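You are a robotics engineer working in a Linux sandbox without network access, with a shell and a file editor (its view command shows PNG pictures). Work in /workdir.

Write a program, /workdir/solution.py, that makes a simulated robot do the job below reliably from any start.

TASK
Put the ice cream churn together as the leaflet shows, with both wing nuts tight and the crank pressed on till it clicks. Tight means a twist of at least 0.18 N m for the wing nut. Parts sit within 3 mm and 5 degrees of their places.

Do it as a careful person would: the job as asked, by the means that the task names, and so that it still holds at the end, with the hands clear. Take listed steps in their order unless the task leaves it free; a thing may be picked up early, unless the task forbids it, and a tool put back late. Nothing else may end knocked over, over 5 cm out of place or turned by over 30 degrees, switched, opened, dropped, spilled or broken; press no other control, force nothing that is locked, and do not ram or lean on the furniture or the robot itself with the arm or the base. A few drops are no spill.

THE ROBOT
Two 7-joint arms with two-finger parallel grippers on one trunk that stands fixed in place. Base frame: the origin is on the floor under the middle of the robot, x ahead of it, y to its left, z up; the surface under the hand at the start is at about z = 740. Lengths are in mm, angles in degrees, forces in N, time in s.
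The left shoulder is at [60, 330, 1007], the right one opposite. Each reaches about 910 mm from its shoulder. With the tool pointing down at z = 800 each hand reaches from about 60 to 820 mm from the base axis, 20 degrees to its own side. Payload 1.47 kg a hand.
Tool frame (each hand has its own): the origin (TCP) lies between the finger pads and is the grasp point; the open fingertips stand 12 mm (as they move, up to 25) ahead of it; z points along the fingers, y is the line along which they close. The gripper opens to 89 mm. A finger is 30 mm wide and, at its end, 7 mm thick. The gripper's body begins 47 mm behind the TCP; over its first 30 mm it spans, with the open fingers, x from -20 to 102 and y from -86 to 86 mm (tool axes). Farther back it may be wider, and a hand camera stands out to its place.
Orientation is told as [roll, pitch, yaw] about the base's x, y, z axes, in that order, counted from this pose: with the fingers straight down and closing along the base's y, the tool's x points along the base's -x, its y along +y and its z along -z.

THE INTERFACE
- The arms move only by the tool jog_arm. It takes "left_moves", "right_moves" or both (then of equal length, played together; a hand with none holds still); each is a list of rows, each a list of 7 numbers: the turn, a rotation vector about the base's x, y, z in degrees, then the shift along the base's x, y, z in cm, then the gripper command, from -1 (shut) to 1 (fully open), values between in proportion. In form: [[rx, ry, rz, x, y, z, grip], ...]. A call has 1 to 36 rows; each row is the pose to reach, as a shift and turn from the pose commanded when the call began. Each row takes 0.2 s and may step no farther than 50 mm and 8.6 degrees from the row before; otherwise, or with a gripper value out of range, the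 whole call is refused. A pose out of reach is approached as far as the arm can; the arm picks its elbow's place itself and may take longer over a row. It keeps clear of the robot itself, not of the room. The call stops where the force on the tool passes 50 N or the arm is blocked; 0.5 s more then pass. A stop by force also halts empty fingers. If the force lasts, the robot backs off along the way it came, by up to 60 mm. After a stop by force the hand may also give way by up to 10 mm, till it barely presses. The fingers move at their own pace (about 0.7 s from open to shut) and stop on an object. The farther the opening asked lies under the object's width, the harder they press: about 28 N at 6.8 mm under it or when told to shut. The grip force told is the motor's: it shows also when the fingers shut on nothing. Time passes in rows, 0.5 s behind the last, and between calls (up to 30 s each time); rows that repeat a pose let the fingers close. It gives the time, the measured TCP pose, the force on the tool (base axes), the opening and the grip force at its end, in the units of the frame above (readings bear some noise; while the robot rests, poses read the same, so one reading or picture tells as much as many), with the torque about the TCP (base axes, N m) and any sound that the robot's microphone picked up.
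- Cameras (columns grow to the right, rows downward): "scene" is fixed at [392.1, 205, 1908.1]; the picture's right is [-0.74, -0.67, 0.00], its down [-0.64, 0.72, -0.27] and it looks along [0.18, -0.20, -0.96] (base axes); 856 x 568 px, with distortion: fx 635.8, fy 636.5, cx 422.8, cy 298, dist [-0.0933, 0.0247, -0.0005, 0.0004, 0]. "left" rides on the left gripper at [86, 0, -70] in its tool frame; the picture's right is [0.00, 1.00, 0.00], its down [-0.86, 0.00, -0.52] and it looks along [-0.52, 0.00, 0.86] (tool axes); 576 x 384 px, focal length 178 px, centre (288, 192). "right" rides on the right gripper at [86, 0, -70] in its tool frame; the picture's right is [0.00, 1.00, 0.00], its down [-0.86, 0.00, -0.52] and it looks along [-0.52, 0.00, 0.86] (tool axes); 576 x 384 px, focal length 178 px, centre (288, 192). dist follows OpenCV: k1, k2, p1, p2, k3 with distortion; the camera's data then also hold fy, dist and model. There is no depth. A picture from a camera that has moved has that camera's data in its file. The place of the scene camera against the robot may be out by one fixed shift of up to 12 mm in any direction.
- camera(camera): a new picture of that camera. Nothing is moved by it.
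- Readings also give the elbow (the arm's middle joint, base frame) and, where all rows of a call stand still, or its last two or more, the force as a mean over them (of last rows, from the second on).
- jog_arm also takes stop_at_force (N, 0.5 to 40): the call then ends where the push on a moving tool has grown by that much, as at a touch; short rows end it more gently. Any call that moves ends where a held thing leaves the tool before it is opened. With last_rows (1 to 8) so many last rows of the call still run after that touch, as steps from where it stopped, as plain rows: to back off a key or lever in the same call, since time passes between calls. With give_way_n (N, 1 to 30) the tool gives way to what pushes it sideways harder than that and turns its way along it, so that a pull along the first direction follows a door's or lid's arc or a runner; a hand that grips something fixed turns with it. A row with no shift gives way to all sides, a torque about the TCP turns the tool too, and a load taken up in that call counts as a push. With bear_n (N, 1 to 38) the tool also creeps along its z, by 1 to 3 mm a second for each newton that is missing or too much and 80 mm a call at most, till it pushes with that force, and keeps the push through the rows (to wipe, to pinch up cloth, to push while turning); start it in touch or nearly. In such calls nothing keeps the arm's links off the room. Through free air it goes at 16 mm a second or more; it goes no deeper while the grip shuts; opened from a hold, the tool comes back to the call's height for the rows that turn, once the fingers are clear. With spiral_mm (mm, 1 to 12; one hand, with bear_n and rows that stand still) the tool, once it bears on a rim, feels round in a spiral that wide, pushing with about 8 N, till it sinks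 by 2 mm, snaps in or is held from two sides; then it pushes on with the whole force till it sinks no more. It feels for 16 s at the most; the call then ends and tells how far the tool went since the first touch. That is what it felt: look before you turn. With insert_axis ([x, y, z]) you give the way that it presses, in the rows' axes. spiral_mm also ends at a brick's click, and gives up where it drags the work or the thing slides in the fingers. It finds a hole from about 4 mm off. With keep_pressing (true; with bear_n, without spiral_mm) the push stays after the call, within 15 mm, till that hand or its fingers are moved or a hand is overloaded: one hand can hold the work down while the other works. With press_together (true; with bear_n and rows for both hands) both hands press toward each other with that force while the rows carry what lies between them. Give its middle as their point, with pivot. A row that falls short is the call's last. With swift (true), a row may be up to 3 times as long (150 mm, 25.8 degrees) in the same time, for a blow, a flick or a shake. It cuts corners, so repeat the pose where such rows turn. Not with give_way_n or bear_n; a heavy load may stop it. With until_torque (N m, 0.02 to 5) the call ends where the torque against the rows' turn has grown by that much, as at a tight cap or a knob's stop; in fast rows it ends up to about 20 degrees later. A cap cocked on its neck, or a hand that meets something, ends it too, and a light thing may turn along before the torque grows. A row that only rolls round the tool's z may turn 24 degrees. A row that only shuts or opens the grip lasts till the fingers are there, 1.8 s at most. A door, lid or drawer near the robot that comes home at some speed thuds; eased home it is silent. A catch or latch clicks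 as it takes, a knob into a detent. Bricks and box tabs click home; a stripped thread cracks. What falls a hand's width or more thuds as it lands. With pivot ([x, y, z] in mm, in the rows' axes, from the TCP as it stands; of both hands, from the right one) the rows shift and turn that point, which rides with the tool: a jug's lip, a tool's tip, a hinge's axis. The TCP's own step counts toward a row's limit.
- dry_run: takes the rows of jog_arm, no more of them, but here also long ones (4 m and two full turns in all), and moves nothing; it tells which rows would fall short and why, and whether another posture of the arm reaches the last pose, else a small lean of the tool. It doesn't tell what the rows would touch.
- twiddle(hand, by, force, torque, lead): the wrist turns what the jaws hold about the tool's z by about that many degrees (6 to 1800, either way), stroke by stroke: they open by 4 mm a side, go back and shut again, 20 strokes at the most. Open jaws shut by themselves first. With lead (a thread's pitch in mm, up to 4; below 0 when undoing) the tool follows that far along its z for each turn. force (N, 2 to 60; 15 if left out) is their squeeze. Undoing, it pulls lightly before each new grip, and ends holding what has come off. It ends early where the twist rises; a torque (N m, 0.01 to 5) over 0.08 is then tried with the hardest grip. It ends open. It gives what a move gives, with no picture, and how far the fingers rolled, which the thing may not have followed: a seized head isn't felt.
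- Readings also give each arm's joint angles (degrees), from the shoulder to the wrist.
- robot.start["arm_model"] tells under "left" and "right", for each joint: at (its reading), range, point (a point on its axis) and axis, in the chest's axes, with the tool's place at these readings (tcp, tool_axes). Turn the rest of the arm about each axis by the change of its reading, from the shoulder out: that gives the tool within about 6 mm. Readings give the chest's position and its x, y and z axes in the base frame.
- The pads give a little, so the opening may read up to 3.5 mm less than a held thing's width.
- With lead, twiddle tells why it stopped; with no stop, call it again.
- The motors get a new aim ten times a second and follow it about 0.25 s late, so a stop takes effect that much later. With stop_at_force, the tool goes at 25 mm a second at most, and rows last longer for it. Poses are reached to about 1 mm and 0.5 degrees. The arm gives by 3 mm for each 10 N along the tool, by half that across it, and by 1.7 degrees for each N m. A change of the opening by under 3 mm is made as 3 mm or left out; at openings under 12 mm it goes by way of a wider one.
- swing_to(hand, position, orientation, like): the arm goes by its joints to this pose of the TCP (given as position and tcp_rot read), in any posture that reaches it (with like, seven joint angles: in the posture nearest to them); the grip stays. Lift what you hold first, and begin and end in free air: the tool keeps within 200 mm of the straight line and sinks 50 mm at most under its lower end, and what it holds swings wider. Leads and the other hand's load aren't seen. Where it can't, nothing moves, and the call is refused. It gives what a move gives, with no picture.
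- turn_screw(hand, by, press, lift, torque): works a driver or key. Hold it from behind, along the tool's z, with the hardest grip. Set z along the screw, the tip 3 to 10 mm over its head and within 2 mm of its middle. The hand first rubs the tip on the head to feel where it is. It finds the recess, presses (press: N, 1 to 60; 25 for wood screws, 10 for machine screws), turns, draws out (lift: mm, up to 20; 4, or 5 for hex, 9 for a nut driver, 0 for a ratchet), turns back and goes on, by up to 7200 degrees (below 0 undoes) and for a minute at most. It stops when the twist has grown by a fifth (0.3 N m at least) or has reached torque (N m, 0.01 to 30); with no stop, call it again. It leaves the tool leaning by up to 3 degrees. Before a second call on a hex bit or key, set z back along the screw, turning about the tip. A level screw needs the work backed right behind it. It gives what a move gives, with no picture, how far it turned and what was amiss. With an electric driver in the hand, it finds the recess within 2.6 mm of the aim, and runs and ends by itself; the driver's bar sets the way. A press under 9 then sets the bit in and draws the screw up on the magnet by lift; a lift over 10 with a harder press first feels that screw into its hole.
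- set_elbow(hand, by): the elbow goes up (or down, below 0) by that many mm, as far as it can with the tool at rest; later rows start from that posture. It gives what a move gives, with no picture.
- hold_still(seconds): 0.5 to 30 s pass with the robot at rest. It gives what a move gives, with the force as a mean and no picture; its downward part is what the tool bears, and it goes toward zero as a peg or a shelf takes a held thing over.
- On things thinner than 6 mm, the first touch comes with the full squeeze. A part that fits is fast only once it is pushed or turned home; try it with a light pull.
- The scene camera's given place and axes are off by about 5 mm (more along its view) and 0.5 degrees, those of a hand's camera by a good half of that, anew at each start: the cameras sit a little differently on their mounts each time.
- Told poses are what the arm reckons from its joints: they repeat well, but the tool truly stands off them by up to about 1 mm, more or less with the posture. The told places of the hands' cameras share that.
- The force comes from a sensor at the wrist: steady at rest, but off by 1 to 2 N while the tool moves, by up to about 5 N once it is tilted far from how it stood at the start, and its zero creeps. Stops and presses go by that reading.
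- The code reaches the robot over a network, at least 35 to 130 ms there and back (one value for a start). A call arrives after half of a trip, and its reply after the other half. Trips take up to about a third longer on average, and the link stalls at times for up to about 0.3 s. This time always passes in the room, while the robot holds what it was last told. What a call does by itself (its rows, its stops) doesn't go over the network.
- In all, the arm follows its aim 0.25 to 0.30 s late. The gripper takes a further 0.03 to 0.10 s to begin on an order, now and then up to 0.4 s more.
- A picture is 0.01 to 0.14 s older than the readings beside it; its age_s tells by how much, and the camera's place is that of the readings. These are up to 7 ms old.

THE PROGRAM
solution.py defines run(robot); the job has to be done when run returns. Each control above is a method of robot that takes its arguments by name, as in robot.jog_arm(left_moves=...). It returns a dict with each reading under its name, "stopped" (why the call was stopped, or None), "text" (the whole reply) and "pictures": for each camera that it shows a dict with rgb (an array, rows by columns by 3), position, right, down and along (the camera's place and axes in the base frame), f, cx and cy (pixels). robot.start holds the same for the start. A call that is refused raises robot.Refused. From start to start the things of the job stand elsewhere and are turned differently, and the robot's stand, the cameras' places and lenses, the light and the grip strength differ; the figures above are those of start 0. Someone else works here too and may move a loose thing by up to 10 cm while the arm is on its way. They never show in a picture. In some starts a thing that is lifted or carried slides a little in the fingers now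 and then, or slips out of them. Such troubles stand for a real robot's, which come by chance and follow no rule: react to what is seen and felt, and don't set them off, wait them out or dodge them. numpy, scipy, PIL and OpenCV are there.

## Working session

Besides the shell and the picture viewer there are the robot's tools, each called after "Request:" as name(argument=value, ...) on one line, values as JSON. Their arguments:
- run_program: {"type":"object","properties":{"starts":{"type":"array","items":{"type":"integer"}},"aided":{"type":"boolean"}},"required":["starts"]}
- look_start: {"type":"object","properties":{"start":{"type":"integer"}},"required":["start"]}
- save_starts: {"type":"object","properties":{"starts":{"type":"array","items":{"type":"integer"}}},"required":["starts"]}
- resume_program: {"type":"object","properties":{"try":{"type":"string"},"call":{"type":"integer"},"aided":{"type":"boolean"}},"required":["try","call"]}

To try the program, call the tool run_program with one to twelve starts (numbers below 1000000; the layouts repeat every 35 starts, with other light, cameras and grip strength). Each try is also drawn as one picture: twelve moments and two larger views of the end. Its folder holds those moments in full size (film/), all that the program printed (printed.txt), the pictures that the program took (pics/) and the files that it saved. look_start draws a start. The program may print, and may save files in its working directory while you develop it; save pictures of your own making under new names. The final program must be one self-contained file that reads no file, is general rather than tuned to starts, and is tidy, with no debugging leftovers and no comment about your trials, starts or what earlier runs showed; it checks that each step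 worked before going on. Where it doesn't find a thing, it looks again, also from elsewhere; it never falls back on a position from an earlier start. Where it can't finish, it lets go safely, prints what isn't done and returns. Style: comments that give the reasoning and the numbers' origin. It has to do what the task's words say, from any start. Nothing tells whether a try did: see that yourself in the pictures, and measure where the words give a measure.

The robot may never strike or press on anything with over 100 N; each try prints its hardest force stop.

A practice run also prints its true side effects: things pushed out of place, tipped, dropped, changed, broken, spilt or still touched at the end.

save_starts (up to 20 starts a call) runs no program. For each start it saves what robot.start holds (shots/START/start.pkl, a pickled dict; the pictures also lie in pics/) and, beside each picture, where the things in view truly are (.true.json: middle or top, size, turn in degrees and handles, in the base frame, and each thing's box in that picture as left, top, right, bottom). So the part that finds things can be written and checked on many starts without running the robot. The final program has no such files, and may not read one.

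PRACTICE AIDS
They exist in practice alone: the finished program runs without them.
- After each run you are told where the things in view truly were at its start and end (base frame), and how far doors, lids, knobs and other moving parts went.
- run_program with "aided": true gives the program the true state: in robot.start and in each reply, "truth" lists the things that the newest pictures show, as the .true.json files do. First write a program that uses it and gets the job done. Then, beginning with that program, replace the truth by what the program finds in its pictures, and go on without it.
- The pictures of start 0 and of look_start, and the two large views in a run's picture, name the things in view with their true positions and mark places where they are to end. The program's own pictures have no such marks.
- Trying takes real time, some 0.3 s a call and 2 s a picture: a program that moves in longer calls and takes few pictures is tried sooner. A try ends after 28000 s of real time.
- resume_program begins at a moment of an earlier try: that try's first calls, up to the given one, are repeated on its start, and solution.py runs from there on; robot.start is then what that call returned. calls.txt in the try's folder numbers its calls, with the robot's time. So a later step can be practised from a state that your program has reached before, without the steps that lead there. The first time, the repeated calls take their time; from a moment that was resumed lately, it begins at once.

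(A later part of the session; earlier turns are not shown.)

View /workdir/v/m0.png

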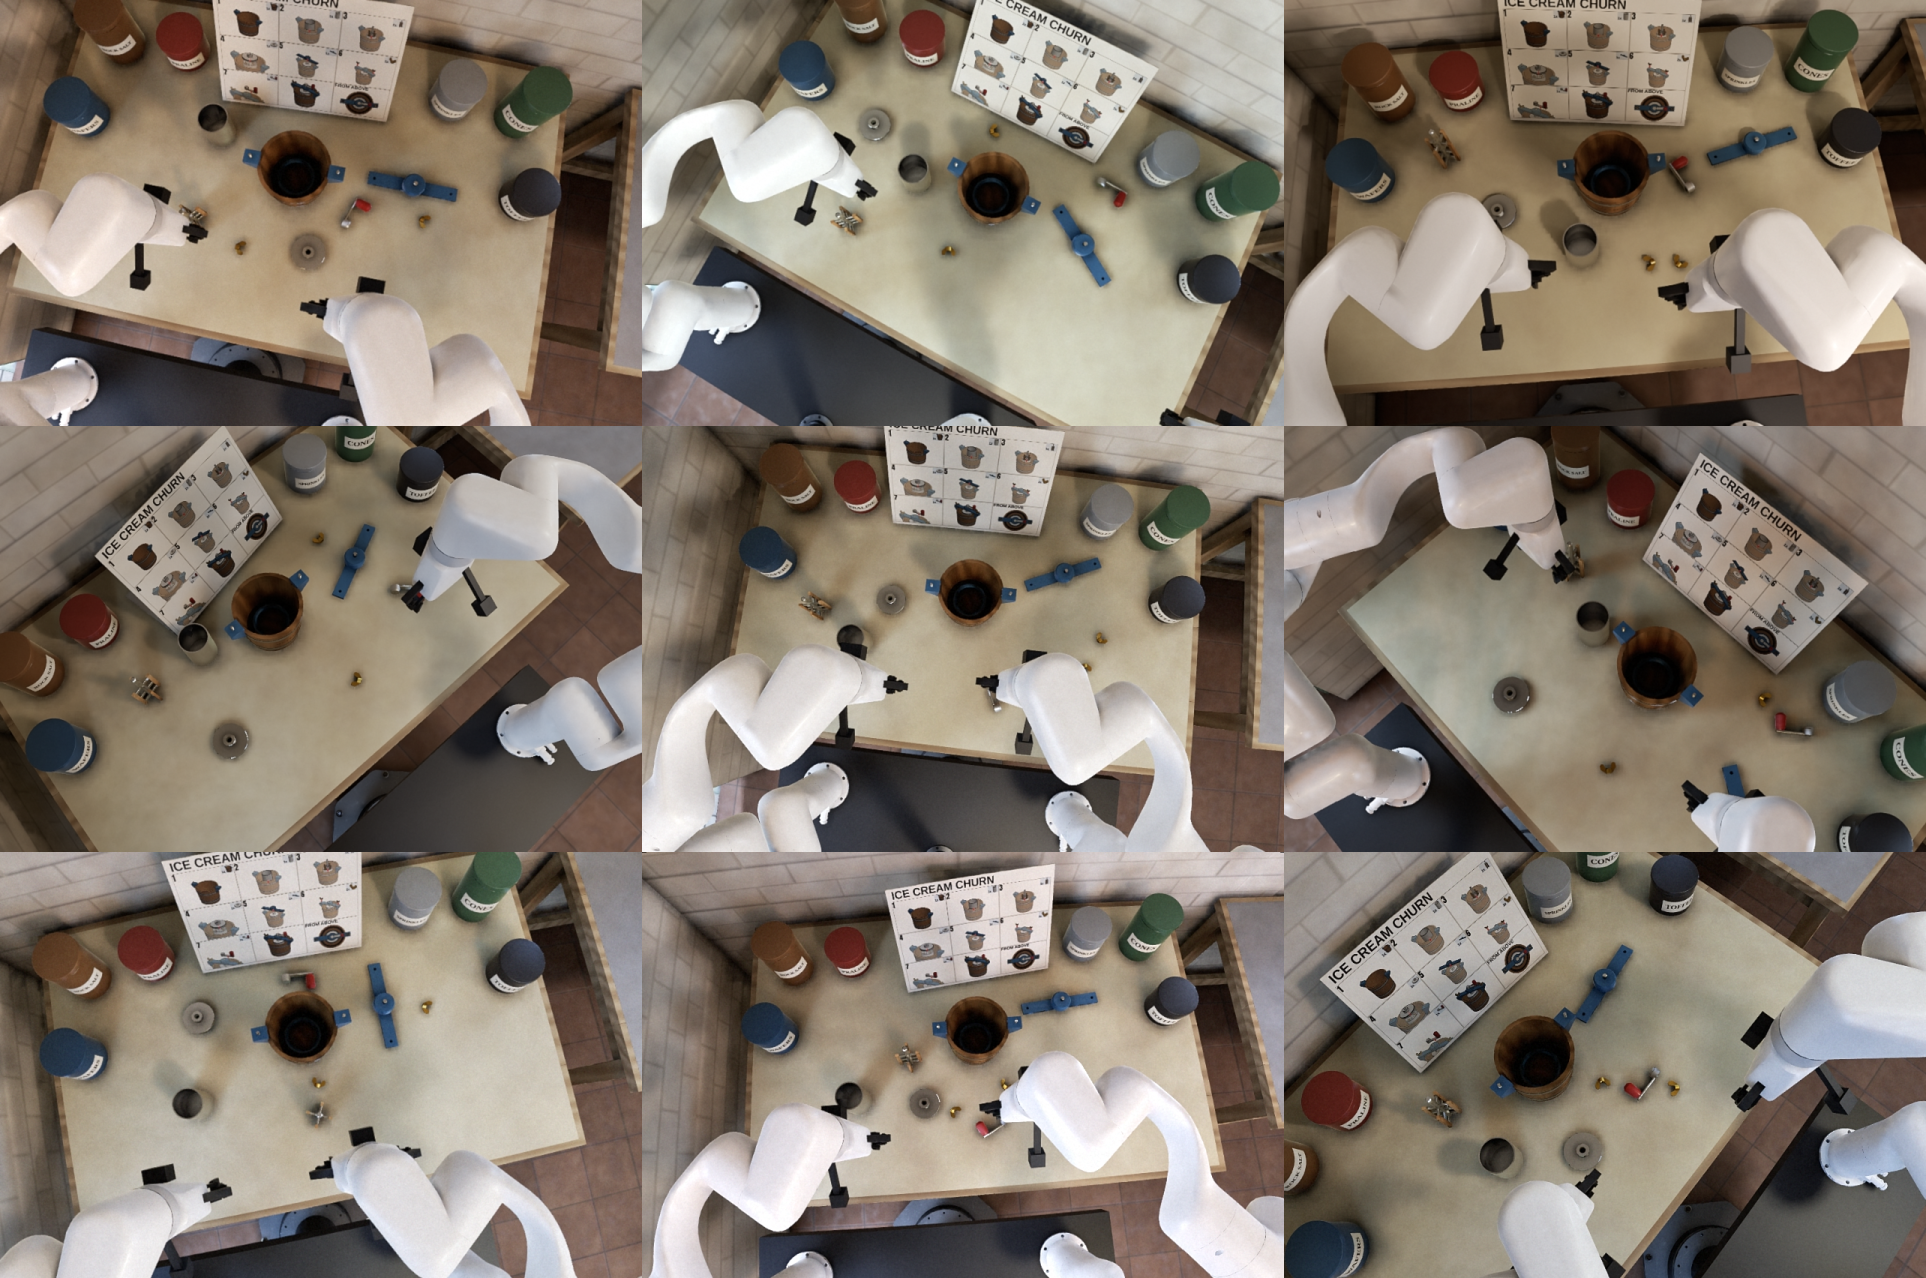

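View /workdir/v/leaf.png

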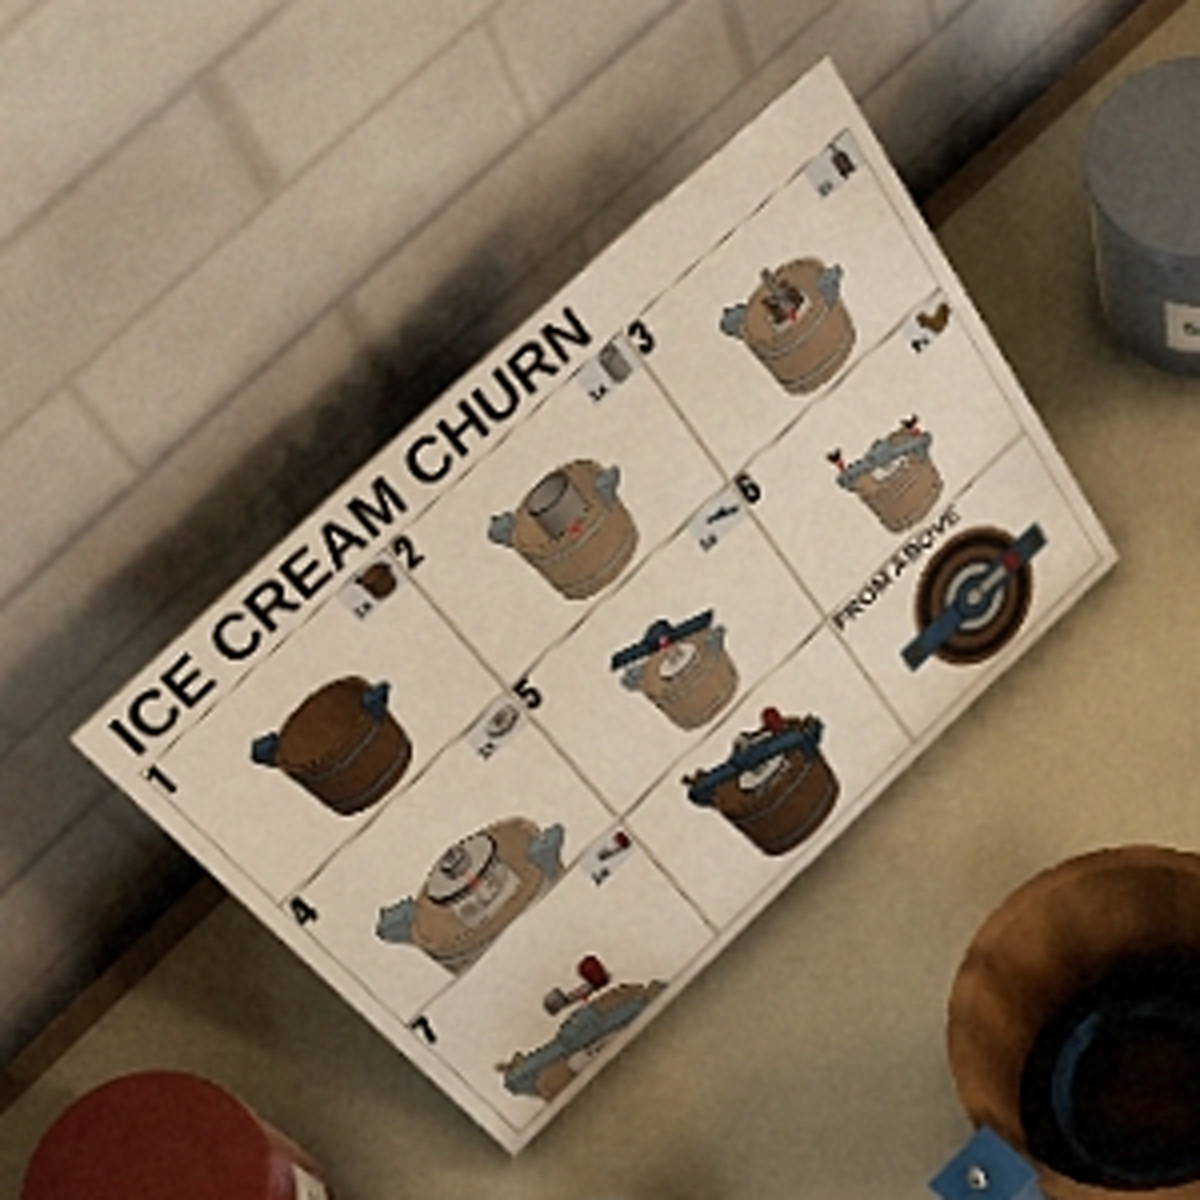

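```bash
cd /workdir; cat > solution.py <<'EOF'
import numpy as np, os, sys, time
from scipy.spatial.transform import Rotation as Rot
R0=np.diag([-1.,1,-1])
def rot(r=0,p=0,y=0): return Rot.from_euler('xyz',[r,p,y],degrees=True).as_matrix()@R0
class B:
    def __init__(s,robot):
        s.r=robot; s.last=robot.start; s.g={'left':1,'right':1}
    def pose(s,h): return np.array(s.last[h+'_position']),rot(*s.last[h+'_tcp_rot'])
    def go(s,h,p,R,**k):
        p0,Ra=s.pose(h); d=np.array(p)-p0; w=Rot.from_matrix(R@Ra.T).as_rotvec(degrees=True)
        n=int(max(np.linalg.norm(d)/40,np.linalg.norm(w)/7.5))+1
        rows=[[*(w*i/n),*(d*i/n/10),s.g[h]] for i in range(1,n+1)]
        s.last=s.r.jog_arm(**{h+'_moves':[[float(x) for x in r] for r in rows]},**k)
        print(h,np.round(p),s.last[h+'_position'],s.last[h+'_tcp_rot'],s.last['stopped'],list(s.last['pictures']),s.last['t'],time.time()%1000)
        return s.last
def run(robot):
    print(os.getcwd(),os.listdir('.'),os.path.exists('/workdir/layouts.txt'))
    print(robot.start.get('truth'))
    b=B(robot)
    def look(h,p,R):
        q,_=b.pose(h)
        b.go(h,p,R); r=robot.camera(camera=h); print(r['text'][:300], list(r.keys()))
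    b.go('right',[575,-332,1030],rot())
    print(b.last['text'])
    look('right',[690,-325,800],rot())
    look('right',[720,-325,775],rot(0,15,0))
    look('right',[730,-212,800],rot(0,15,0))
    look('right',[689,-212,800],rot(0,0,0))
    b.go('right',[600,-212,950],rot())
    look('right',[660,-96,920],rot(0,0,0))
    look('right',[700,-96,920],rot(0,15,0))
    look('right',[700,0,930],rot(0,15,0))
    look('right',[478,-16,930],rot(0,0,0))
    look('right',[500,-16,810],rot(0,15,-21))
    b.go('right',[478,-16,1000],rot())
    look('right',[720,-110,1020],rot(0,-30,0))
    look('right',[720,0,1020],rot(0,-30,0))
    look('right',[720,110,1020],rot(0,-30,0))
    b.go('right',[450,-450,1030],rot())
    b.go('left',[560,313,1006],rot())
    look('left',[620,313,905],rot(0,10,0))
    look('left',[790,233,880],rot(0,15,0))
    look('left',[600,200,930],rot(0,10,-30))
    b.go('left',[450,313,950],rot())
    look('left',[500,313,830],rot(0,-30,0))
    look('left',[490,209,810],rot(0,-20,0))
    b.go('left',[450,313,950],rot())
    print(robot.dry_run(left_moves=[[0,0,0,60,0,0,1]]))
EOF
```

```text
(no output)
```

Request:
run_program(starts=[0], aided=true)

```text
start 0: the program ran to its end; ended at 44 s after 42 calls; force stops 0; side effects: none; picture: runs/003_start0/film.png
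truly, at the start (base frame, mm): cream can middle [753.0, 233.0, 792.0], turned -37.0 degrees; dasher middle [591.0, 313.0, 809.0], turned 73.0 degrees; can lid middle [579.0, 209.0, 752.0], turned 76.0 degrees; gear bridge middle [478.0, -16.0, 761.0], turned 69.0 degrees; wing nut middle [680.0, -325.0, 747.0], turned -80.0 degrees; wing nut middle [826.0, -259.0, 747.0], turned 85.0 degrees; crank middle [689.0, -212.0, 752.0], turned 106.0 degrees; wafer tin middle [715.0, 560.0, 800.0], turned -62.0 degrees; toffee tin middle [715.0, -560.0, 790.0], turned -118.0 degrees; ice cream pail middle [655.0, 0.0, 816.0], turned -90.0 degrees; sprinkle crock middle [935.0, -345.0, 800.0], turned -107.0 degrees; cone tin middle [925.0, -520.0, 830.0], turned -116.0 degrees
truly, at the end (base frame, mm): cream can middle [753.0, 233.0, 792.0], turned -37.0 degrees; dasher middle [591.0, 313.0, 809.0], turned 73.0 degrees; can lid middle [579.0, 209.0, 752.0], turned 76.0 degrees; gear bridge middle [478.0, -16.0, 761.0], turned 69.0 degrees; wing nut middle [680.0, -325.0, 747.0], turned -80.0 degrees; wing nut middle [826.0, -259.0, 747.0], turned 85.0 degrees; crank middle [689.0, -212.0, 752.0], turned 106.0 degrees; toffee tin middle [715.0, -560.0, 790.0], turned -118.0 degrees; wafer tin middle [715.0, 560.0, 800.0], turned -62.0 degrees; ice cream pail middle [655.0, 0.0, 816.0], turned -90.0 degrees
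0.1, 270.0, 891.7] [-0.1, 12.5, 0.0] None [] 35.1 842.0569174289703
taken ['stopped', 'text', 'taken', 'truth', 'pictures']
left [600 200 930] [600.0, 200.6, 929.4] [-0.1, 9.9, -30.2] None [] 37.1 844.0172469615936
taken ['stopped', 'text', 'taken', 'truth', 'pictures']
left [450 313 950] [449.5, 312.9, 950.4] [0.0, 0.1, 0.0] None [] 38.8 845.6098070144653
left [500 313 830] [499.7, 313.5, 830.4] [0.0, -29.8, 0.3] None [] 40.4 847.1814241409302
taken ['stopped', 'text', 'taken', 'truth', 'pictures']
left [490 209 810] [490.6, 208.6, 809.1] [0.1, -20.3, -0.4] None [] 41.8 848.60040807724
taken ['stopped', 'text', 'taken', 'truth', 'pictures']
left [450 313 950] [450.4, 313.7, 950.3] [-0.3, -0.1, 0.4] None [] 43.6 850.2889566421509
{'stopped': None, 'text': 'left hand would fall short: row 1 (row 1: the arm is stretched; short by 296.0 mm and 0.0 degrees; no clear posture reaches the last pose from here)', 'left hand would fall short': 'row 1 (row 1: the arm is stretched; short by 296.0 mm and 0.0 degrees; no clear posture reaches the last pose from here)', 'truth': [{'name': 'cream can', 'centre': [753.0, 233.0, 792.0], 'size': [72.0, 72.0, 105.0], 'yaw': -37.0, 'tilt': 0, 'foot_top_z': [740.0, 845.0]}, {'name': 'dasher', 'centre': [591.0, 313.0, 809.0], 'size': [62.0, 62.0, 138.0], 'yaw': 73.0, 'tilt': 0, 'foot_top_z': [740.0, 878.0]}, {'name': 'can lid', 'centre': [579.0, 209.0, 752.0], 'size': [82.0, 82.0, 25.0], 'yaw': 76.0, 'tilt': 0, 'foot_top_z': [740.0, 765.0]}, {'name': 'gear bridge', 'centre': [478.0, -16.0, 761.0], 'size': [224.0, 54.0, 42.0], 'yaw': 69.0, 'tilt': 0, 'foot_top_z': [740.0, 782.0]}, {'name': 'wing nut', 'centre': [680.0, -325.0, 747.0], 'size': [34.0, 14.0, 22.0], 'yaw': -80.0, 'tilt': 90, 'foot_top_z': [740.0, 754.0]}, {'name': 'wing nut', 'centre':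 [826.0, -259.0, 747.0], 'size': [34.0, 14.0, 22.0], 'yaw': 85.0, 'tilt': 90, 'foot_top_z': [740.0, 754.0]}, {'name': 'crank', 'centre': [689.0, -212.0, 752.0], 'size': [86.0, 24.0, 44.0], 'yaw': 106.0, 'tilt': 88, 'foot_top_z': [738.0, 766.0]}, {'name': 'toffee tin', 'centre': [715.0, -560.0, 790.0], 'size': [116.0, 116.0, 100.0], 'yaw': -118.0, 'tilt': 0, 'foot_top_z': [740.0, 840.0]}, {'name': 'wafer tin', 'centre': [715.0, 560.0, 800.0], 'size': [116.0, 116.0, 120.0], 'yaw': -62.0, 'tilt': 0, 'foot_top_z': [740.0, 860.0]}, {'name': 'ice cream pail', 'centre': [655.0, 0.0, 816.0], 'size': [224.0, 164.0, 152.0], 'yaw': -90.0, 'tilt': 0, 'foot_top_z': [740.0, 891.0]}], 'pictures': {}}
```

```bash
cd /workdir; ls runs/003_start0 runs/003_start0/pics runs/003_start0/film; cut -c1-400 runs/003_start0/printed.txt | head -70; head -5 runs/003_start0/calls.txt | cut -c1-300
```

```text
runs/003_start0:
calls.txt
film
film.png
pics
printed.txt
solution.py

runs/003_start0/film:
00_0s.png
01_6s.png
02_6s.png
03_12s.png
04_17s.png
05_22s.png
06_22s.png
07_28s.png
08_34s.png
09_39s.png
10_39s.png
11_44s.png

runs/003_start0/pics:
000_left.json
000_left.png
000_right.json
000_right.png
000_scene.json
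000_scene.png
003_right.json
003_right.png
005_right.json
005_right.png
008_right.json
008_right.png
010_right.json
010_right.png
014_right.json
014_right.png
016_right.json
016_right.png
018_right.json
018_right.png
021_right.json
021_right.png
023_right.json
023_right.png
027_right.json
027_right.png
029_right.json
029_right.png
031_right.json
031_right.png
037_left.json
037_left.png
039_left.json
039_left.png
041_left.json
041_left.png
045_left.json
045_left.png
047_left.json
047_left.png
/workdir/runs/003_start0 ['.link', 'solution.py', 'printed.txt', 'pics'] True
[{'name': 'cream can', 'centre': [753.0, 233.0, 792.0], 'size': [72.0, 72.0, 105.0], 'yaw': -37.0, 'tilt': 0, 'foot_top_z': [740.0, 845.0]}, {'name': 'dasher', 'centre': [591.0, 313.0, 809.0], 'size': [62.0, 62.0, 138.0], 'yaw': 73.0, 'tilt': 0, 'foot_top_z': [740.0, 878.0]}, {'name': 'can lid', 'centre': [579.0, 209.0, 752.0], 'size': [82.0, 82.0, 25.0], 'yaw': 76.0, 'tilt': 0, 'foot_top_z': [740
right [ 575 -332 1030] [574.6, -332.0, 1030.2] [0.0, -0.1, 0.0] None [] 0.8 811.8337976932526
t: 0.8
left_position: [446.2, 672.6, 1006.3]
left_tcp_rot: [0.0, 0.0, 0.0]
left_wrist_force: [0.0, 0.0, 0.0]
left_moment: [0.0, 0.0, 0.0]
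left_opening: 88.9
left_gripper_force: 0.0
left_joint angles: [-24.0, 8.1, -18.9, 101.1, 2.7, 71.3, 136.5]
left_elbow: [136.1, 381.8, 1289.8]
right_position: [574.6, -332.0, 1030.2]
right_tcp_rot: [0.0, -0.1, 0.0]
right_wrist_force: [-0.3, -0.1, 0.1]
right_moment: [0.01, -0.04, 0.0]
right_opening: 88.9
right_gripper_force: 0.0
right_joint angles: [112.1, -40.7, -86.9, 95.6, -40.7, 87.8, -151.9]
right_elbow: [180.0, -484.8, 1230.9]
right joints allow a turn about the tool's z of: [350.0, -30.0]
chest position: [0.0, -0.1, 1007.0]
chest axes: [[1.0, 0.0, 0.0], [0.0, 1.0, 0.0], [0.0, 0.0, 1.0]]
right [ 690 -325  800] [690.4, -324.4, 799.7] [0.0, 0.1, 0.0] None [] 2.9 813.124517917633
taken ['stopped', 'text', 'taken', 'truth', 'pictures']
right [ 720 -325  775] [717.9, -326.6, 775.0] [0.1, 14.6, 0.1] None [] 4.8 815.0790340900421
taken ['stopped', 'text', 'taken', 'truth', 'pictures']
right [ 730 -212  800] [718.2, -326.6, 775.0] [0.1, 14.6, 0.1] None [] 5.7 816.1794781684875
taken ['stopped', 'text', 'taken', 'truth', 'pictures']
right [ 689 -212  800] [688.7, -211.3, 800.4] [0.2, 0.1, 0.0] None [] 7.5 818.1471276283264
taken ['stopped', 'text', 'taken', 'truth', 'pictures']
right [ 600 -212  950] [600.0, -212.5, 949.2] [-0.2, 0.1, 0.0] None [] 9.4 819.8177888393402
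right [660 -96 920] [660.1, -95.9, 921.5] [-0.1, -0.1, -0.1] None [] 11.6 821.2662618160248
taken ['stopped', 'text', 'taken', 'truth', 'pictures']
right [700 -96 920] [676.2, -96.0, 919.6] [-0.1, 6.3, -0.1] None [] 13.5 823.3554444313049
taken ['stopped', 'text', 'taken', 'truth', 'pictures']
right [700   0 930] [677.3, -93.8, 919.5] [0.0, 6.2, -0.1] None [] 14.7 824.5827996730804
taken ['stopped', 'text', 'taken', 'truth', 'pictures']
right [478 -16 930] [478.0, -16.6, 930.2] [-0.1, 0.2, 0.0] None [] 16.6 826.3116796016693
taken ['stopped', 'text', 'taken', 'truth', 'pictures']
right [500 -16 810] [500.8, -15.9, 809.8] [0.2, 14.8, -21.3] None [] 18.3 828.117386341095
taken ['stopped', 'text', 'taken', 'truth', 'pictures']
right [ 478  -16 1000] [477.1, -15.5, 1000.8] [0.0, 0.1, 0.0] None [] 20.0 829.6859860420227
right [ 720 -110 1020] [720.4, -110.8, 1019.0] [-0.2, -29.9, 0.2] None [] 22.4 831.2868158817291
taken ['stopped', 'text', 'taken', 'truth', 'pictures']
right [ 720    0 1020] [719.5, 1.0, 1020.6] [-0.2, -29.9, 0.3] None [] 23.9 832.9306819438934
taken ['stopped', 'text', 'taken', 'truth', 'pictures']
right [ 720  110 1020] [720.3, 14.3, 1020.5] [-0.1, -29.9, 0.1] None [] 24.8 833.9224750995636
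taken ['stopped', 'text', 'taken', 'truth', 'pictures']
right [ 450 -450 1030] [449.6, -449.8, 1030.5] [0.1, -0.3, -0.3] None [] 28.5 836.5075309276581
left [ 560  313 1006] [560.2, 312.5, 1006.1] [0.2, 0.0, 0.1] None [] 32.4 839.4837498664856
left [620 313 905] [619.9, 313.1, 904.4] [-0.2, 9.9, 0.0] None [] 33.6 840.2740521430969
taken ['stopped', 'text', 'taken', 'truth', 'pictures']
left [790 233 880] [710.1, 270.0, 891.7] [-0.1, 12.5, 0.0] None [] 35.1 842.0569174289703
taken ['stopped', 'text', 'taken', 'truth', 'pictures']
left [600 200 930] [600.0, 200.6, 929.4] [-0.1, 9.9, -30.2] None [] 37.1 844.0172469615936
taken ['stopped', 'text', 'taken', 'truth', 'pictures']
left [450 313 950] [449.5, 312.9, 950.4] [0.0, 0.1, 0.0] None [] 38.8 845.6098070144653
left [500 313 830] [499.7, 313.5, 830.4] [0.0, -29.8, 0.3] None [] 40.4 847.1814241409302
taken ['stopped', 'text', 'taken', 'truth', 'pictures']
left [490 209 810] [490.6, 208.6, 809.1] [0.1, -20.3, -0.4] None [] 41.8 848.60040807724
taken ['stopped', 'text', 'taken', 'truth', 'pictures']
left [450 313 950] [450.4, 313.7, 950.3] [-0.3, -0.1, 0.4] None [] 43.6 850.2889566421509
{'stopped': None, 'text': 'left hand would fall short: row 1 (row 1: the arm is stretched; short by 296.0 mm and 0.0 degrees; no clear posture reaches the last pose from here)', 'left hand would fall short': 'row 1 (row 1: the arm is stretched; short by 296.0 mm and 0.0 degrees; no clear posture reaches the last pose from here)', 'truth': [{'name': 'cream can', 'centre': [753.0, 233.0, 792.0], 'si
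1 0.8 s jog_arm
2 2.9 s jog_arm
3 2.9 s camera
4 4.8 s jog_arm
5 4.9 s camera
```

View /workdir/runs/003_start0/film.png

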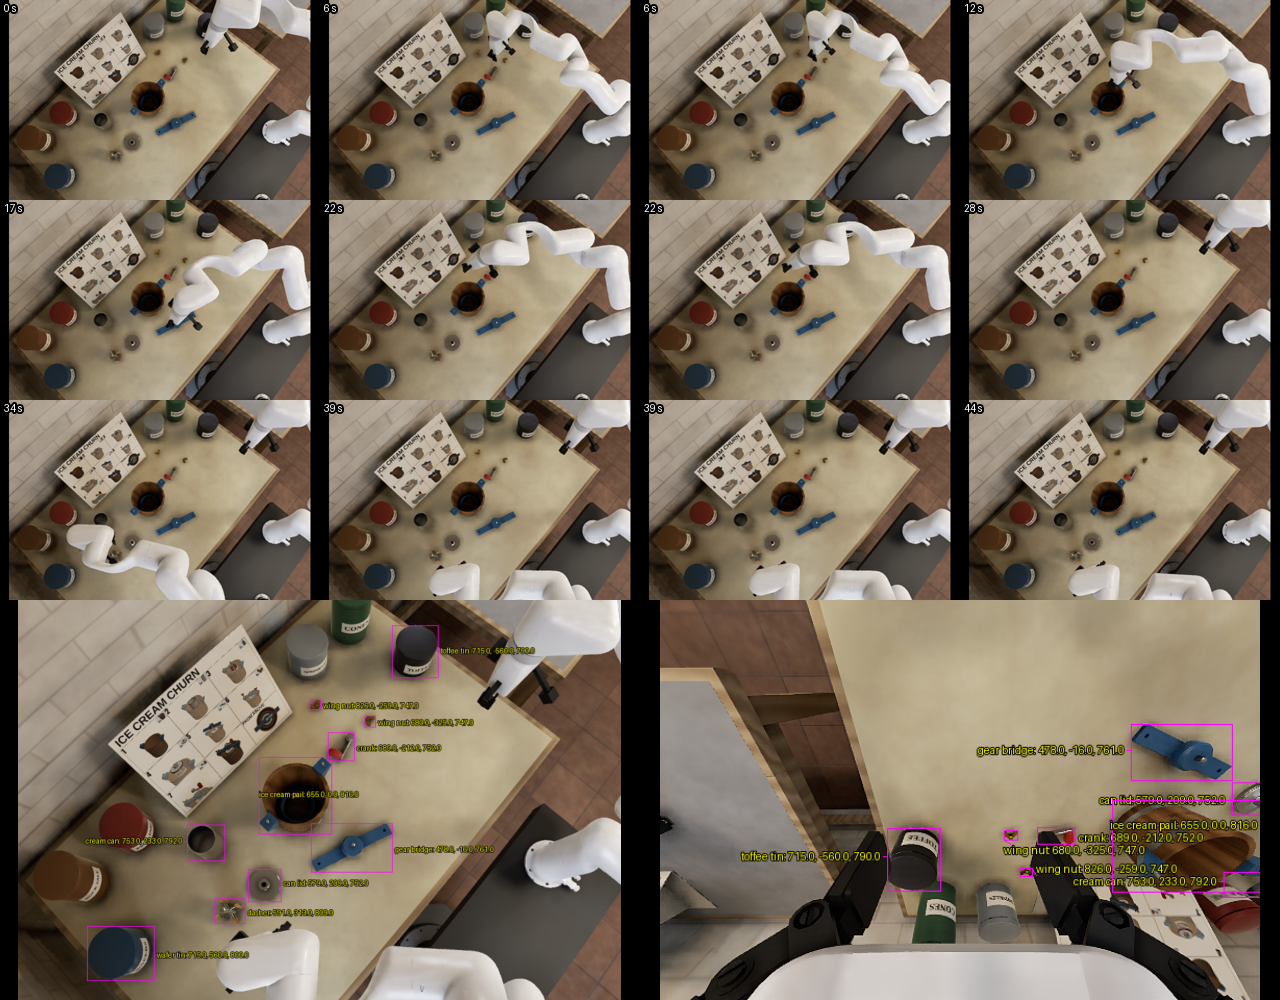

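```bash
cd /workdir; cat > mont.py <<'EOF'
import cv2,numpy as np,sys
def mont(files,out,cols=2,scale=1.5,crop=None):
    ims=[]
    for f in files:
        im=cv2.imread(f)
        if crop: im=im[crop[1]:crop[3],crop[0]:crop[2]]
        im=cv2.resize(im,None,fx=scale,fy=scale,interpolation=cv2.INTER_CUBIC if scale>1 else cv2.INTER_AREA)
        cv2.putText(im,f.split('/')[-1][:-4],(3,14),0,0.5,(0,255,255),1)
        ims.append(im)
    H=max(i.shape[0] for i in ims);W=max(i.shape[1] for i in ims)
    ims=[np.pad(i,((0,H-i.shape[0]),(0,W-i.shape[1]),(0,0))) for i in ims]
    while len(ims)%cols: ims.append(np.zeros_like(ims[0]))
    cv2.imwrite(out,np.vstack([np.hstack(ims[i:i+cols]) for i in range(0,len(ims),cols)]))
if __name__=='__main__':
    import glob
    d=sys.argv[1]; cols=int(sys.argv[2]); sc=float(sys.argv[3]); crop=None if sys.argv[4]=='-' else list(map(int,sys.argv[4].split(',')))
    d=sorted(glob.glob(f'runs/{d}*'))[0]
    mont([sorted(glob.glob(f'{d}/pics/{int(n):03d}_*.png'))[0] for n in sys.argv[5:]],'v/m.png',cols,sc,crop)
EOF
python3 mont.py 003 3 2.2 140,110,436,310 3 5 10 14 16 23; cp v/m.png v/a.png; python3 mont.py 003 2 1.4 - 37 41 45 47;cp v/m.png v/b.png; python3 mont.py 003 1 2 - 31
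```

```text
(no output)
```

View /workdir/v/a.png

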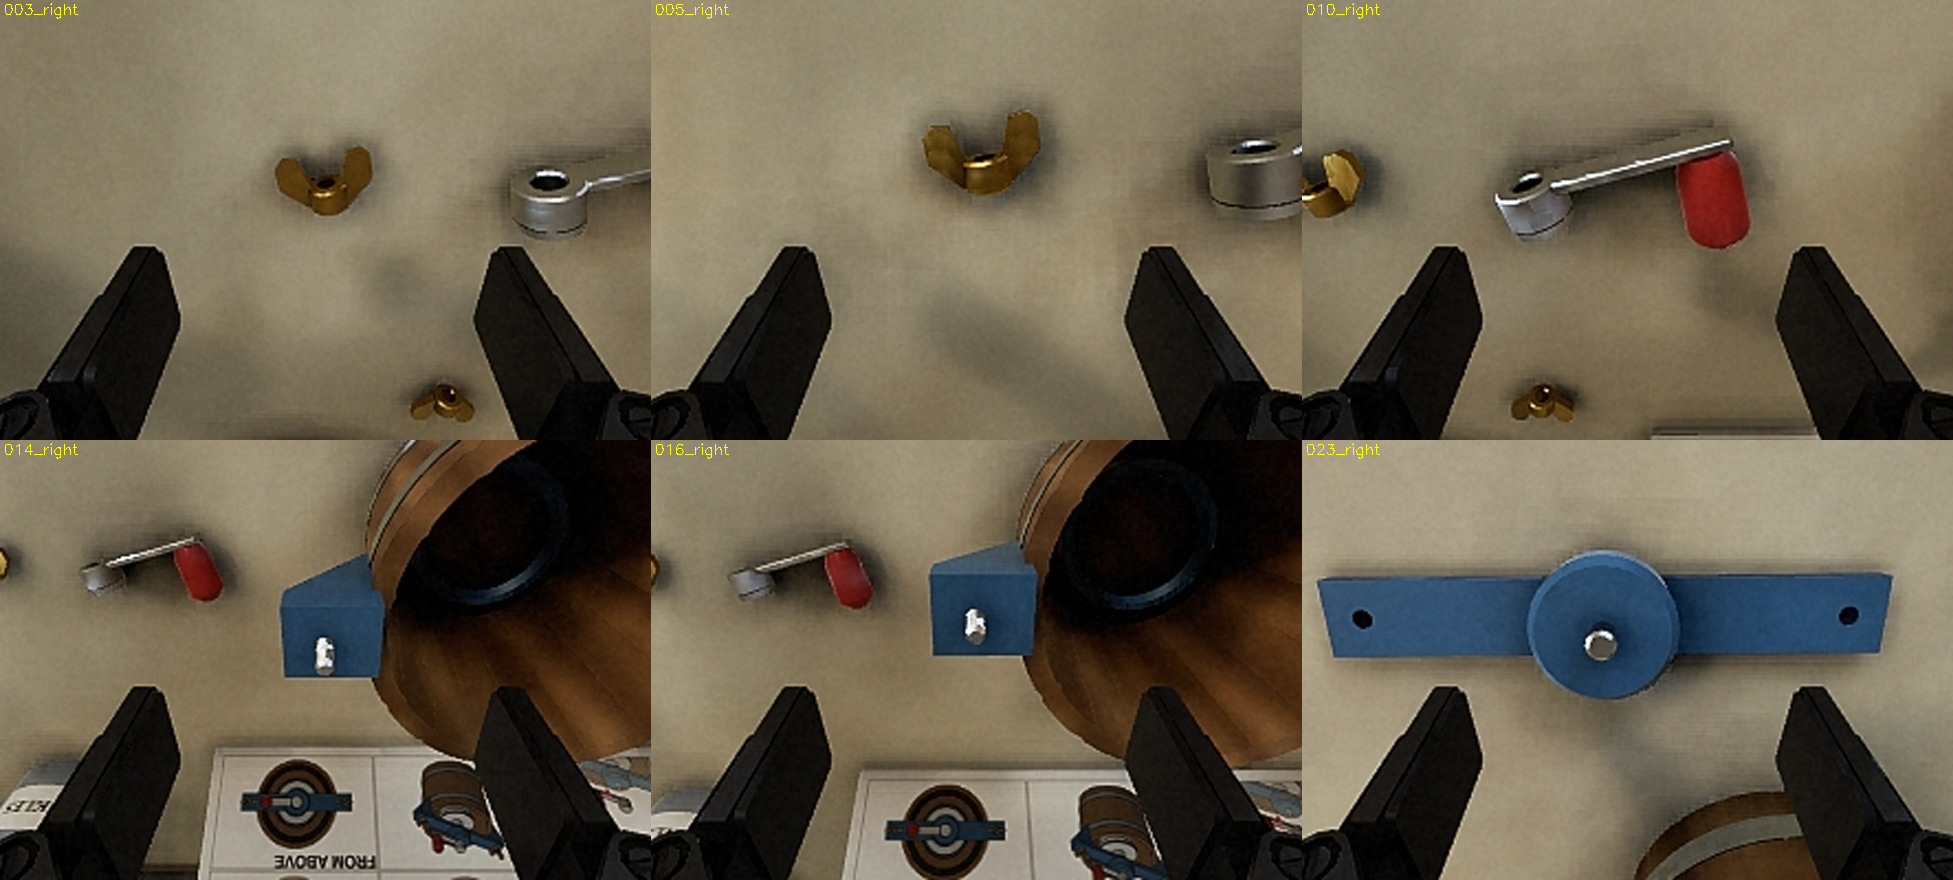

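View /workdir/v/b.png

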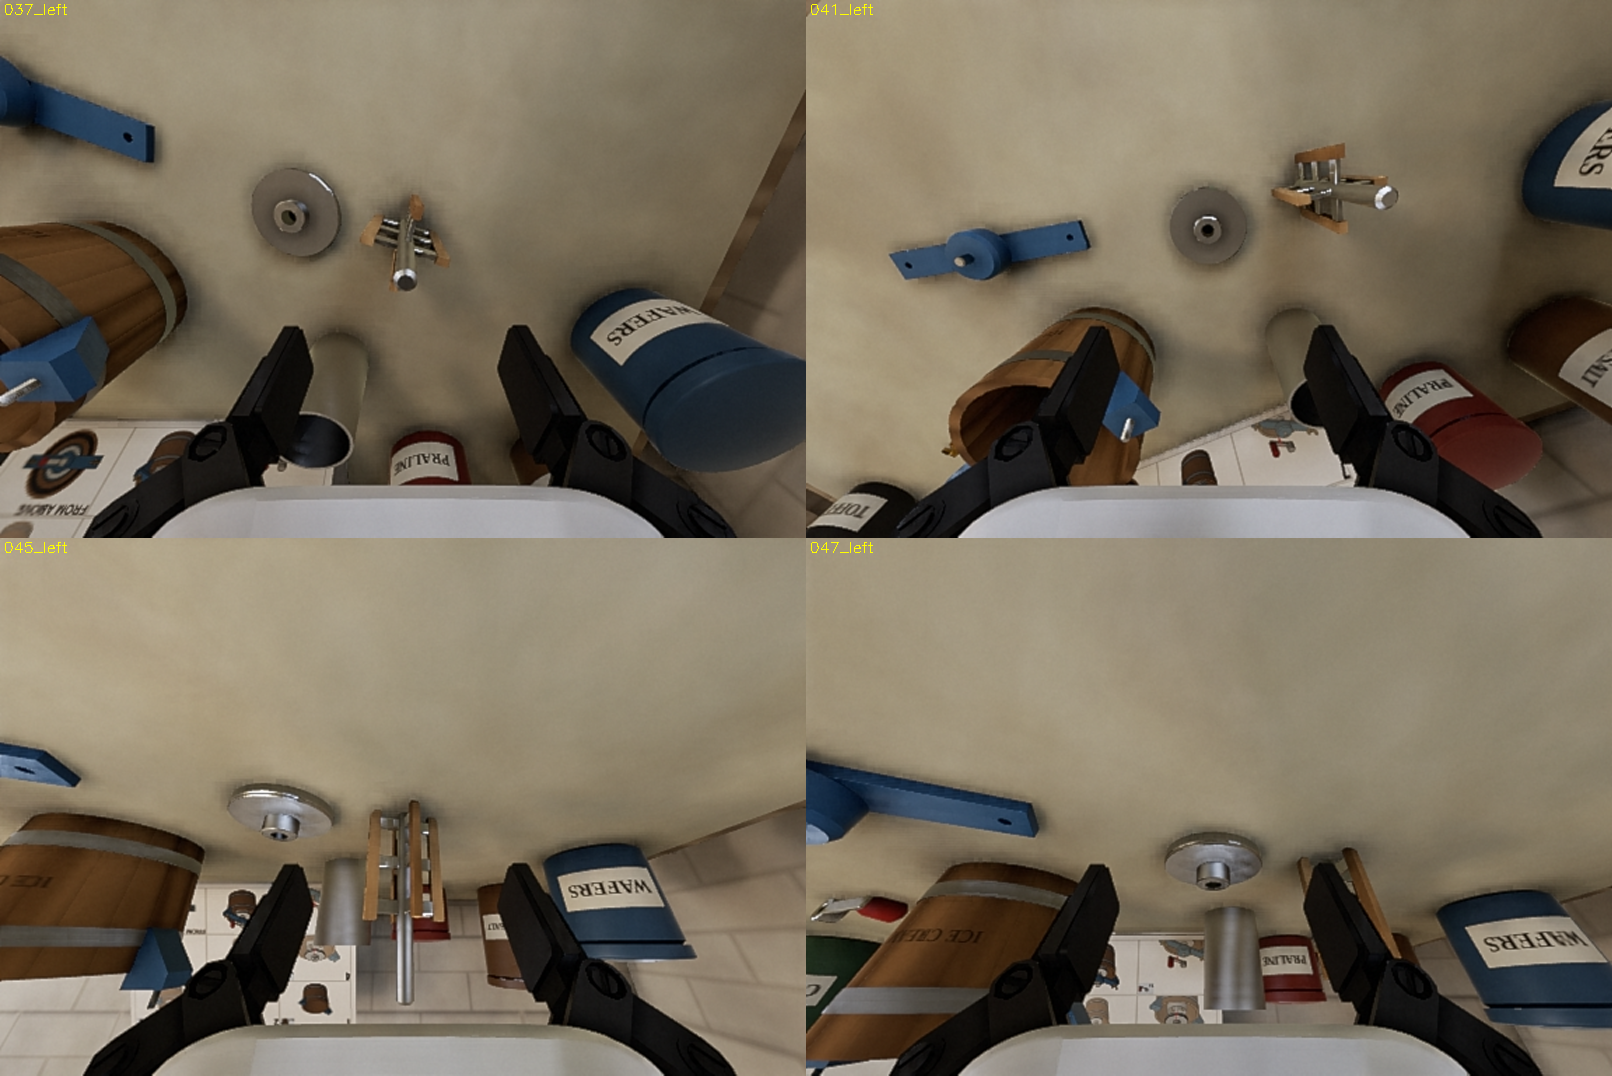

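View /workdir/v/m.png

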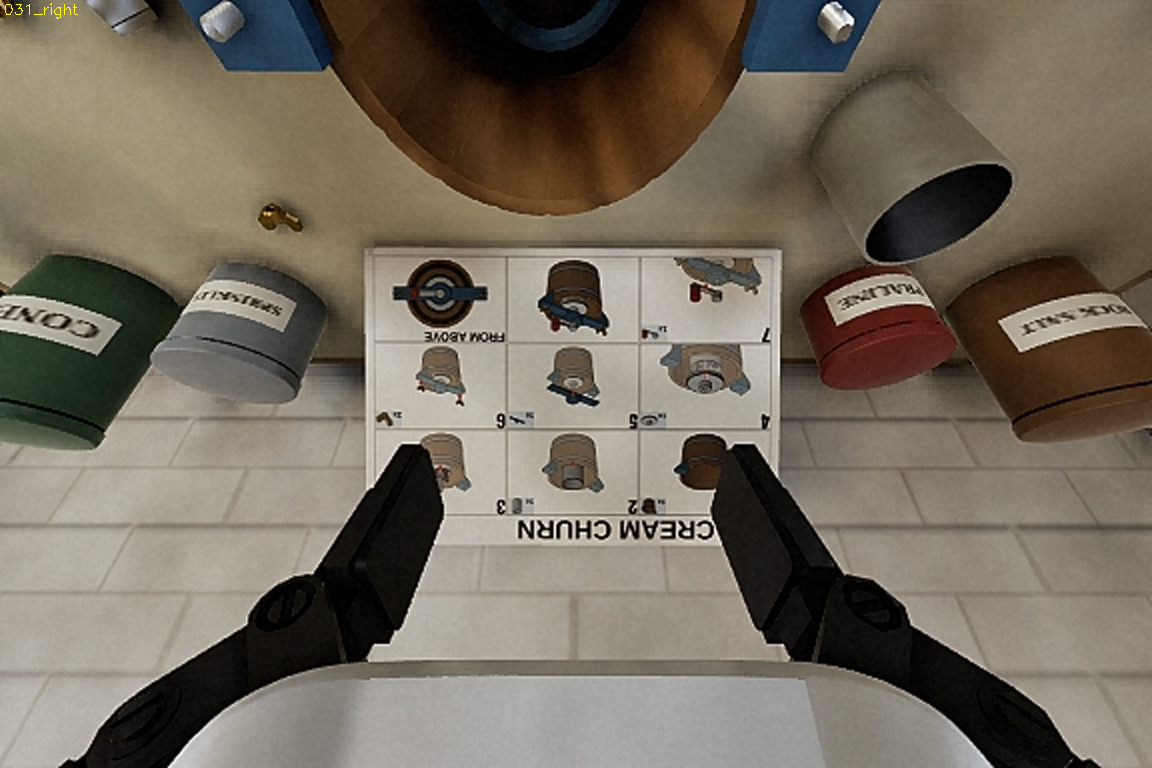

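```bash
cd /workdir; python3 -c "
import json,pickle,numpy as np
from scipy.spatial.transform import Rotation as Rot
np.set_printoptions(precision=3,suppress=True,linewidth=200)
R0=np.diag([-1.,1,-1])
for s in range(0,14):
    d=pickle.load(open(f'shots/{s}/start.pkl','rb'))
    for h in ['left','right']:
        p=d['pictures'][h]; R=Rot.from_euler('xyz',d[h+'_tcp_rot'],degrees=True).as_matrix()@R0
        print(s,h,d[h+'_tcp_rot'],(R.T@(np.array(p['position'])-d[h+'_position'])).round(1),R.T@p['right'],R.T@p['along'],p['f'],p['cx'],p['cy'],p['rgb'].shape[:2],p.get('dist'),np.round(d[h+'_joint angles']))
print(p.keys())
rel={}
for s in range(0,40):
    T={}
    for c in ['scene','left','right']:
        for t in json.load(open(f'shots/{s}/pics/000_{c}.true.json'))['things']: T[t['name']]=t
    if 'ice cream pail' in T:
        for k,t in T.items():
            if 'tin' in k or 'crock' in k or 'jar' in k: rel.setdefault(k,set()).add((tuple(np.array(t['centre'])[:2]-T['ice cream pail']['centre'][:2]),t['size'][2]))
for k,v in rel.items(): print(k,[(float(a[0][0]),float(a[0][1]),a[1]) for a in v])
print(set((pickle.load(open(f'shots/{s}/start.pkl','rb'))['pictures'][h]['f']) for s in range(40) for h in ['left','right']))
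"; python3 -c "
import cv2,numpy as np
ims=[cv2.resize(cv2.imread(f'/workdir/shots/{s}/pics/000_right.png')[200:384,100:476],None,fx=1.3,fy=1.3) for s in range(0,16)]
cv2.imwrite('/workdir/v/m.png',np.vstack([np.hstack(ims[i*4:i*4+4]) for i in range(4)]))"
```

```text
0 left [0.0, 0.0, 0.0] [ 86.   -1.  -69.8] [0.    1.    0.001] [-0.516 -0.001  0.857] 178.4 288.0 192.0 (384, 576) None [-24.   8. -19. 101.   3.  71. 136.]
0 right [0.0, 0.0, 0.0] [ 85.4   0.5 -71.6] [-0.001  1.     0.001] [-0.517 -0.001  0.856] 178.4 288.0 192.0 (384, 576) None [ 112.  -41.  -87.   95.  -41.   88. -152.]
1 left [0.0, 0.0, -0.1] [ 87.2  -0.2 -69.5] [0.001 1.    0.001] [-0.515  0.     0.857] 178.4 288.0 192.0 (384, 576) None [  27.   -2.    5.  109.    0.   73. -148.]
1 right [0.2, -0.1, 0.0] [ 85.9  -0.5 -71.6] [0.001 1.    0.001] [-0.516 -0.     0.857] 178.4 288.0 192.0 (384, 576) None [  75.  -43.  -39.  116.  -26.   98. -140.]
2 left [0.0, 0.0, 0.0] [ 85.7   0.8 -69.8] [-0.001  1.     0.001] [-0.517 -0.002  0.856] 178.4 288.0 192.0 (384, 576) None [  83.  -19.  -50.  117.  -15.   76. -142.]
2 right [0.1, 0.0, -0.1] [ 86.9   0.1 -71.3] [-0.001  1.    -0.001] [-0.516  0.     0.856] 178.4 288.0 192.0 (384, 576) None [-45. -15.  -2. 118.  -0.  78. 134.]
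3 left [-0.1, 0.0, -0.1] [ 86.1   0.6 -70. ] [0.001 1.    0.   ] [-0.518 -0.     0.855] 178.4 288.0 192.0 (384, 576) None [  49.  -15.  -11.  110.   -3.   84. -141.]
3 right [0.0, 0.0, 0.0] [ 86.9  -0.1 -70.9] [-0.001  1.     0.001] [-0.518 -0.001  0.855] 178.4 288.0 192.0 (384, 576) None [  65.  -39.  -25.  119.  -16.   98. -137.]
4 left [0.0, 0.0, 0.0] [ 86.3   0.6 -69.6] [-0.001  1.     0.001] [-0.517 -0.001  0.856] 178.4 288.0 192.0 (384, 576) None [-28.   7. -11.  95.   2.  78. 140.]
4 right [0.0, 0.0, -0.1] [ 87.   -0.2 -71.5] [0.001 1.    0.001] [-0.517 -0.001  0.856] 178.4 288.0 192.0 (384, 576) None [  77.  -39.  -41.  116.  -25.   95. -140.]
5 left [0.0, 0.0, -0.1] [ 85.8   0.5 -69.9] [-0.     1.    -0.001] [-0.516  0.001  0.857] 178.4 288.0 192.0 (384, 576) None [  64.  -30.  -24.  116.  -12.   92. -138.]
5 right [0.0, 0.0, -0.1] [ 86.9   0.1 -71.1] [-0.  1. -0.] [-0.515  0.     0.857] 178.4 288.0 192.0 (384, 576) None [  56.  -19.  -17.  111.   -5.   87. -140.]
6 left [0.1, -0.2, 0.0] [ 85.9   0.2 -69.7] [-0.     1.    -0.001] [-0.517  0.001  0.856] 178.4 288.0 192.0 (384, 576) None [ 105.  -46.  -80.   99.  -45.   91. -152.]
6 right [0.0, 0.0, -0.1] [ 86.6   0.2 -71.1] [-0.001  1.    -0.001] [-0.517  0.     0.856] 178.4 288.0 192.0 (384, 576) None [  85.  -24.  -50.  115.  -18.   82. -140.]
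7 left [0.0, 0.0, -0.1] [ 86.2   1.  -69.5] [0.002 1.    0.001] [-0.517  0.001  0.856] 178.4 288.0 192.0 (384, 576) None [  60.  -23.  -21.  112.   -8.   89. -140.]
7 right [0.0, 0.0, 0.1] [ 86.7  -0.7 -71.7] [ 0.001  1.    -0.   ] [-0.517  0.     0.856] 178.4 288.0 192.0 (384, 576) None [  59.  -27.  -22.  121.  -10.   84. -140.]
8 left [0.0, 0.0, 0.0] [ 87.1   0.8 -69.8] [ 0.001  1.    -0.001] [-0.516  0.001  0.856] 178.4 288.0 192.0 (384, 576) None [  40.  -20.   -5.  120.   -2.   80. -144.]
8 right [0.0, 0.0, 0.0] [ 86.6  -0.6 -71.3] [ 0.  1. -0.] [-0.517  0.     0.856] 178.4 288.0 192.0 (384, 576) None [  80.  -33.  -46.  120.  -23.   85. -139.]
9 left [0.0, 0.0, -0.2] [ 85.4   0.  -69.9] [-0.001  1.     0.   ] [-0.517 -0.001  0.856] 178.4 288.0 192.0 (384, 576) None [  83.  -20.  -49.  116.  -16.   78. -141.]
9 right [0.0, 0.0, 0.0] [ 87.    0.7 -71.4] [-0.001  1.     0.001] [-0.517 -0.002  0.856] 178.4 288.0 192.0 (384, 576) None [  64.  -35.  -25.  120.  -14.   92. -138.]
10 left [0.0, -0.1, 0.0] [ 85.5   0.5 -69.5] [ 0.001  1.    -0.   ] [-0.519  0.001  0.855] 178.4 288.0 192.0 (384, 576) None [  78.  -30.  -47.  123.  -22.   79. -140.]
10 right [0.0, 0.0, 0.0] [ 87.3   0.2 -71.2] [0.001 1.    0.   ] [-0.518  0.     0.855] 178.4 288.0 192.0 (384, 576) None [-46. -14.   9. 107.   2.  88. 142.]
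11 left [0.0, 0.0, -0.1] [ 87.1   0.  -69.8] [ 0.     1.    -0.002] [-0.519  0.002  0.855] 178.4 288.0 192.0 (384, 576) None [  60.  -23.  -21.  112.   -8.   90. -140.]
11 right [0.0, -0.1, -0.1] [ 85.5  -0.4 -71.4] [ 0.     1.    -0.002] [-0.518  0.002  0.856] 178.4 288.0 192.0 (384, 576) None [  80.  -33.  -47.  122.  -24.   83. -139.]
12 left [0.0, 0.0, -0.1] [ 87.   -0.5 -69.8] [ 0.     1.    -0.001] [-0.517  0.001  0.856] 178.4 288.0 192.0 (384, 576) None [  63.  -25.  -23.  112.  -10.   92. -139.]
12 right [0.0, 0.0, 0.0] [ 85.6   0.1 -71.4] [-0.001  1.    -0.001] [-0.516  0.     0.857] 178.4 288.0 192.0 (384, 576) None [  84.  -24.  -50.  117.  -18.   80. -140.]
13 left [0.0, 0.0, 0.0] [ 86.7   0.9 -69.7] [-0.001  1.     0.001] [-0.516 -0.001  0.856] 178.4 288.0 192.0 (384, 576) None [-31. -15. -11. 108.  -3.  86. 138.]
13 right [0.0, 0.0, 0.0] [ 86.7  -0.9 -71.4] [-0.001  1.     0.001] [-0.517 -0.001  0.856] 178.4 288.0 192.0 (384, 576) None [  60.  -11.  -30.  117.   -6.   73. -148.]
dict_keys(['position', 'right', 'down', 'along', 'f', 'cx', 'cy', 'age_s', 'rgb'])
wafer tin [(60.0, 560.0, 120.0)]
toffee tin [(60.0, -560.0, 100.0)]
sprinkle crock [(280.0, -345.0, 120.0)]
cone tin [(270.0, -520.0, 180.0)]
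praline tin [(280.0, 345.0, 100.0)]
{178.4}
```

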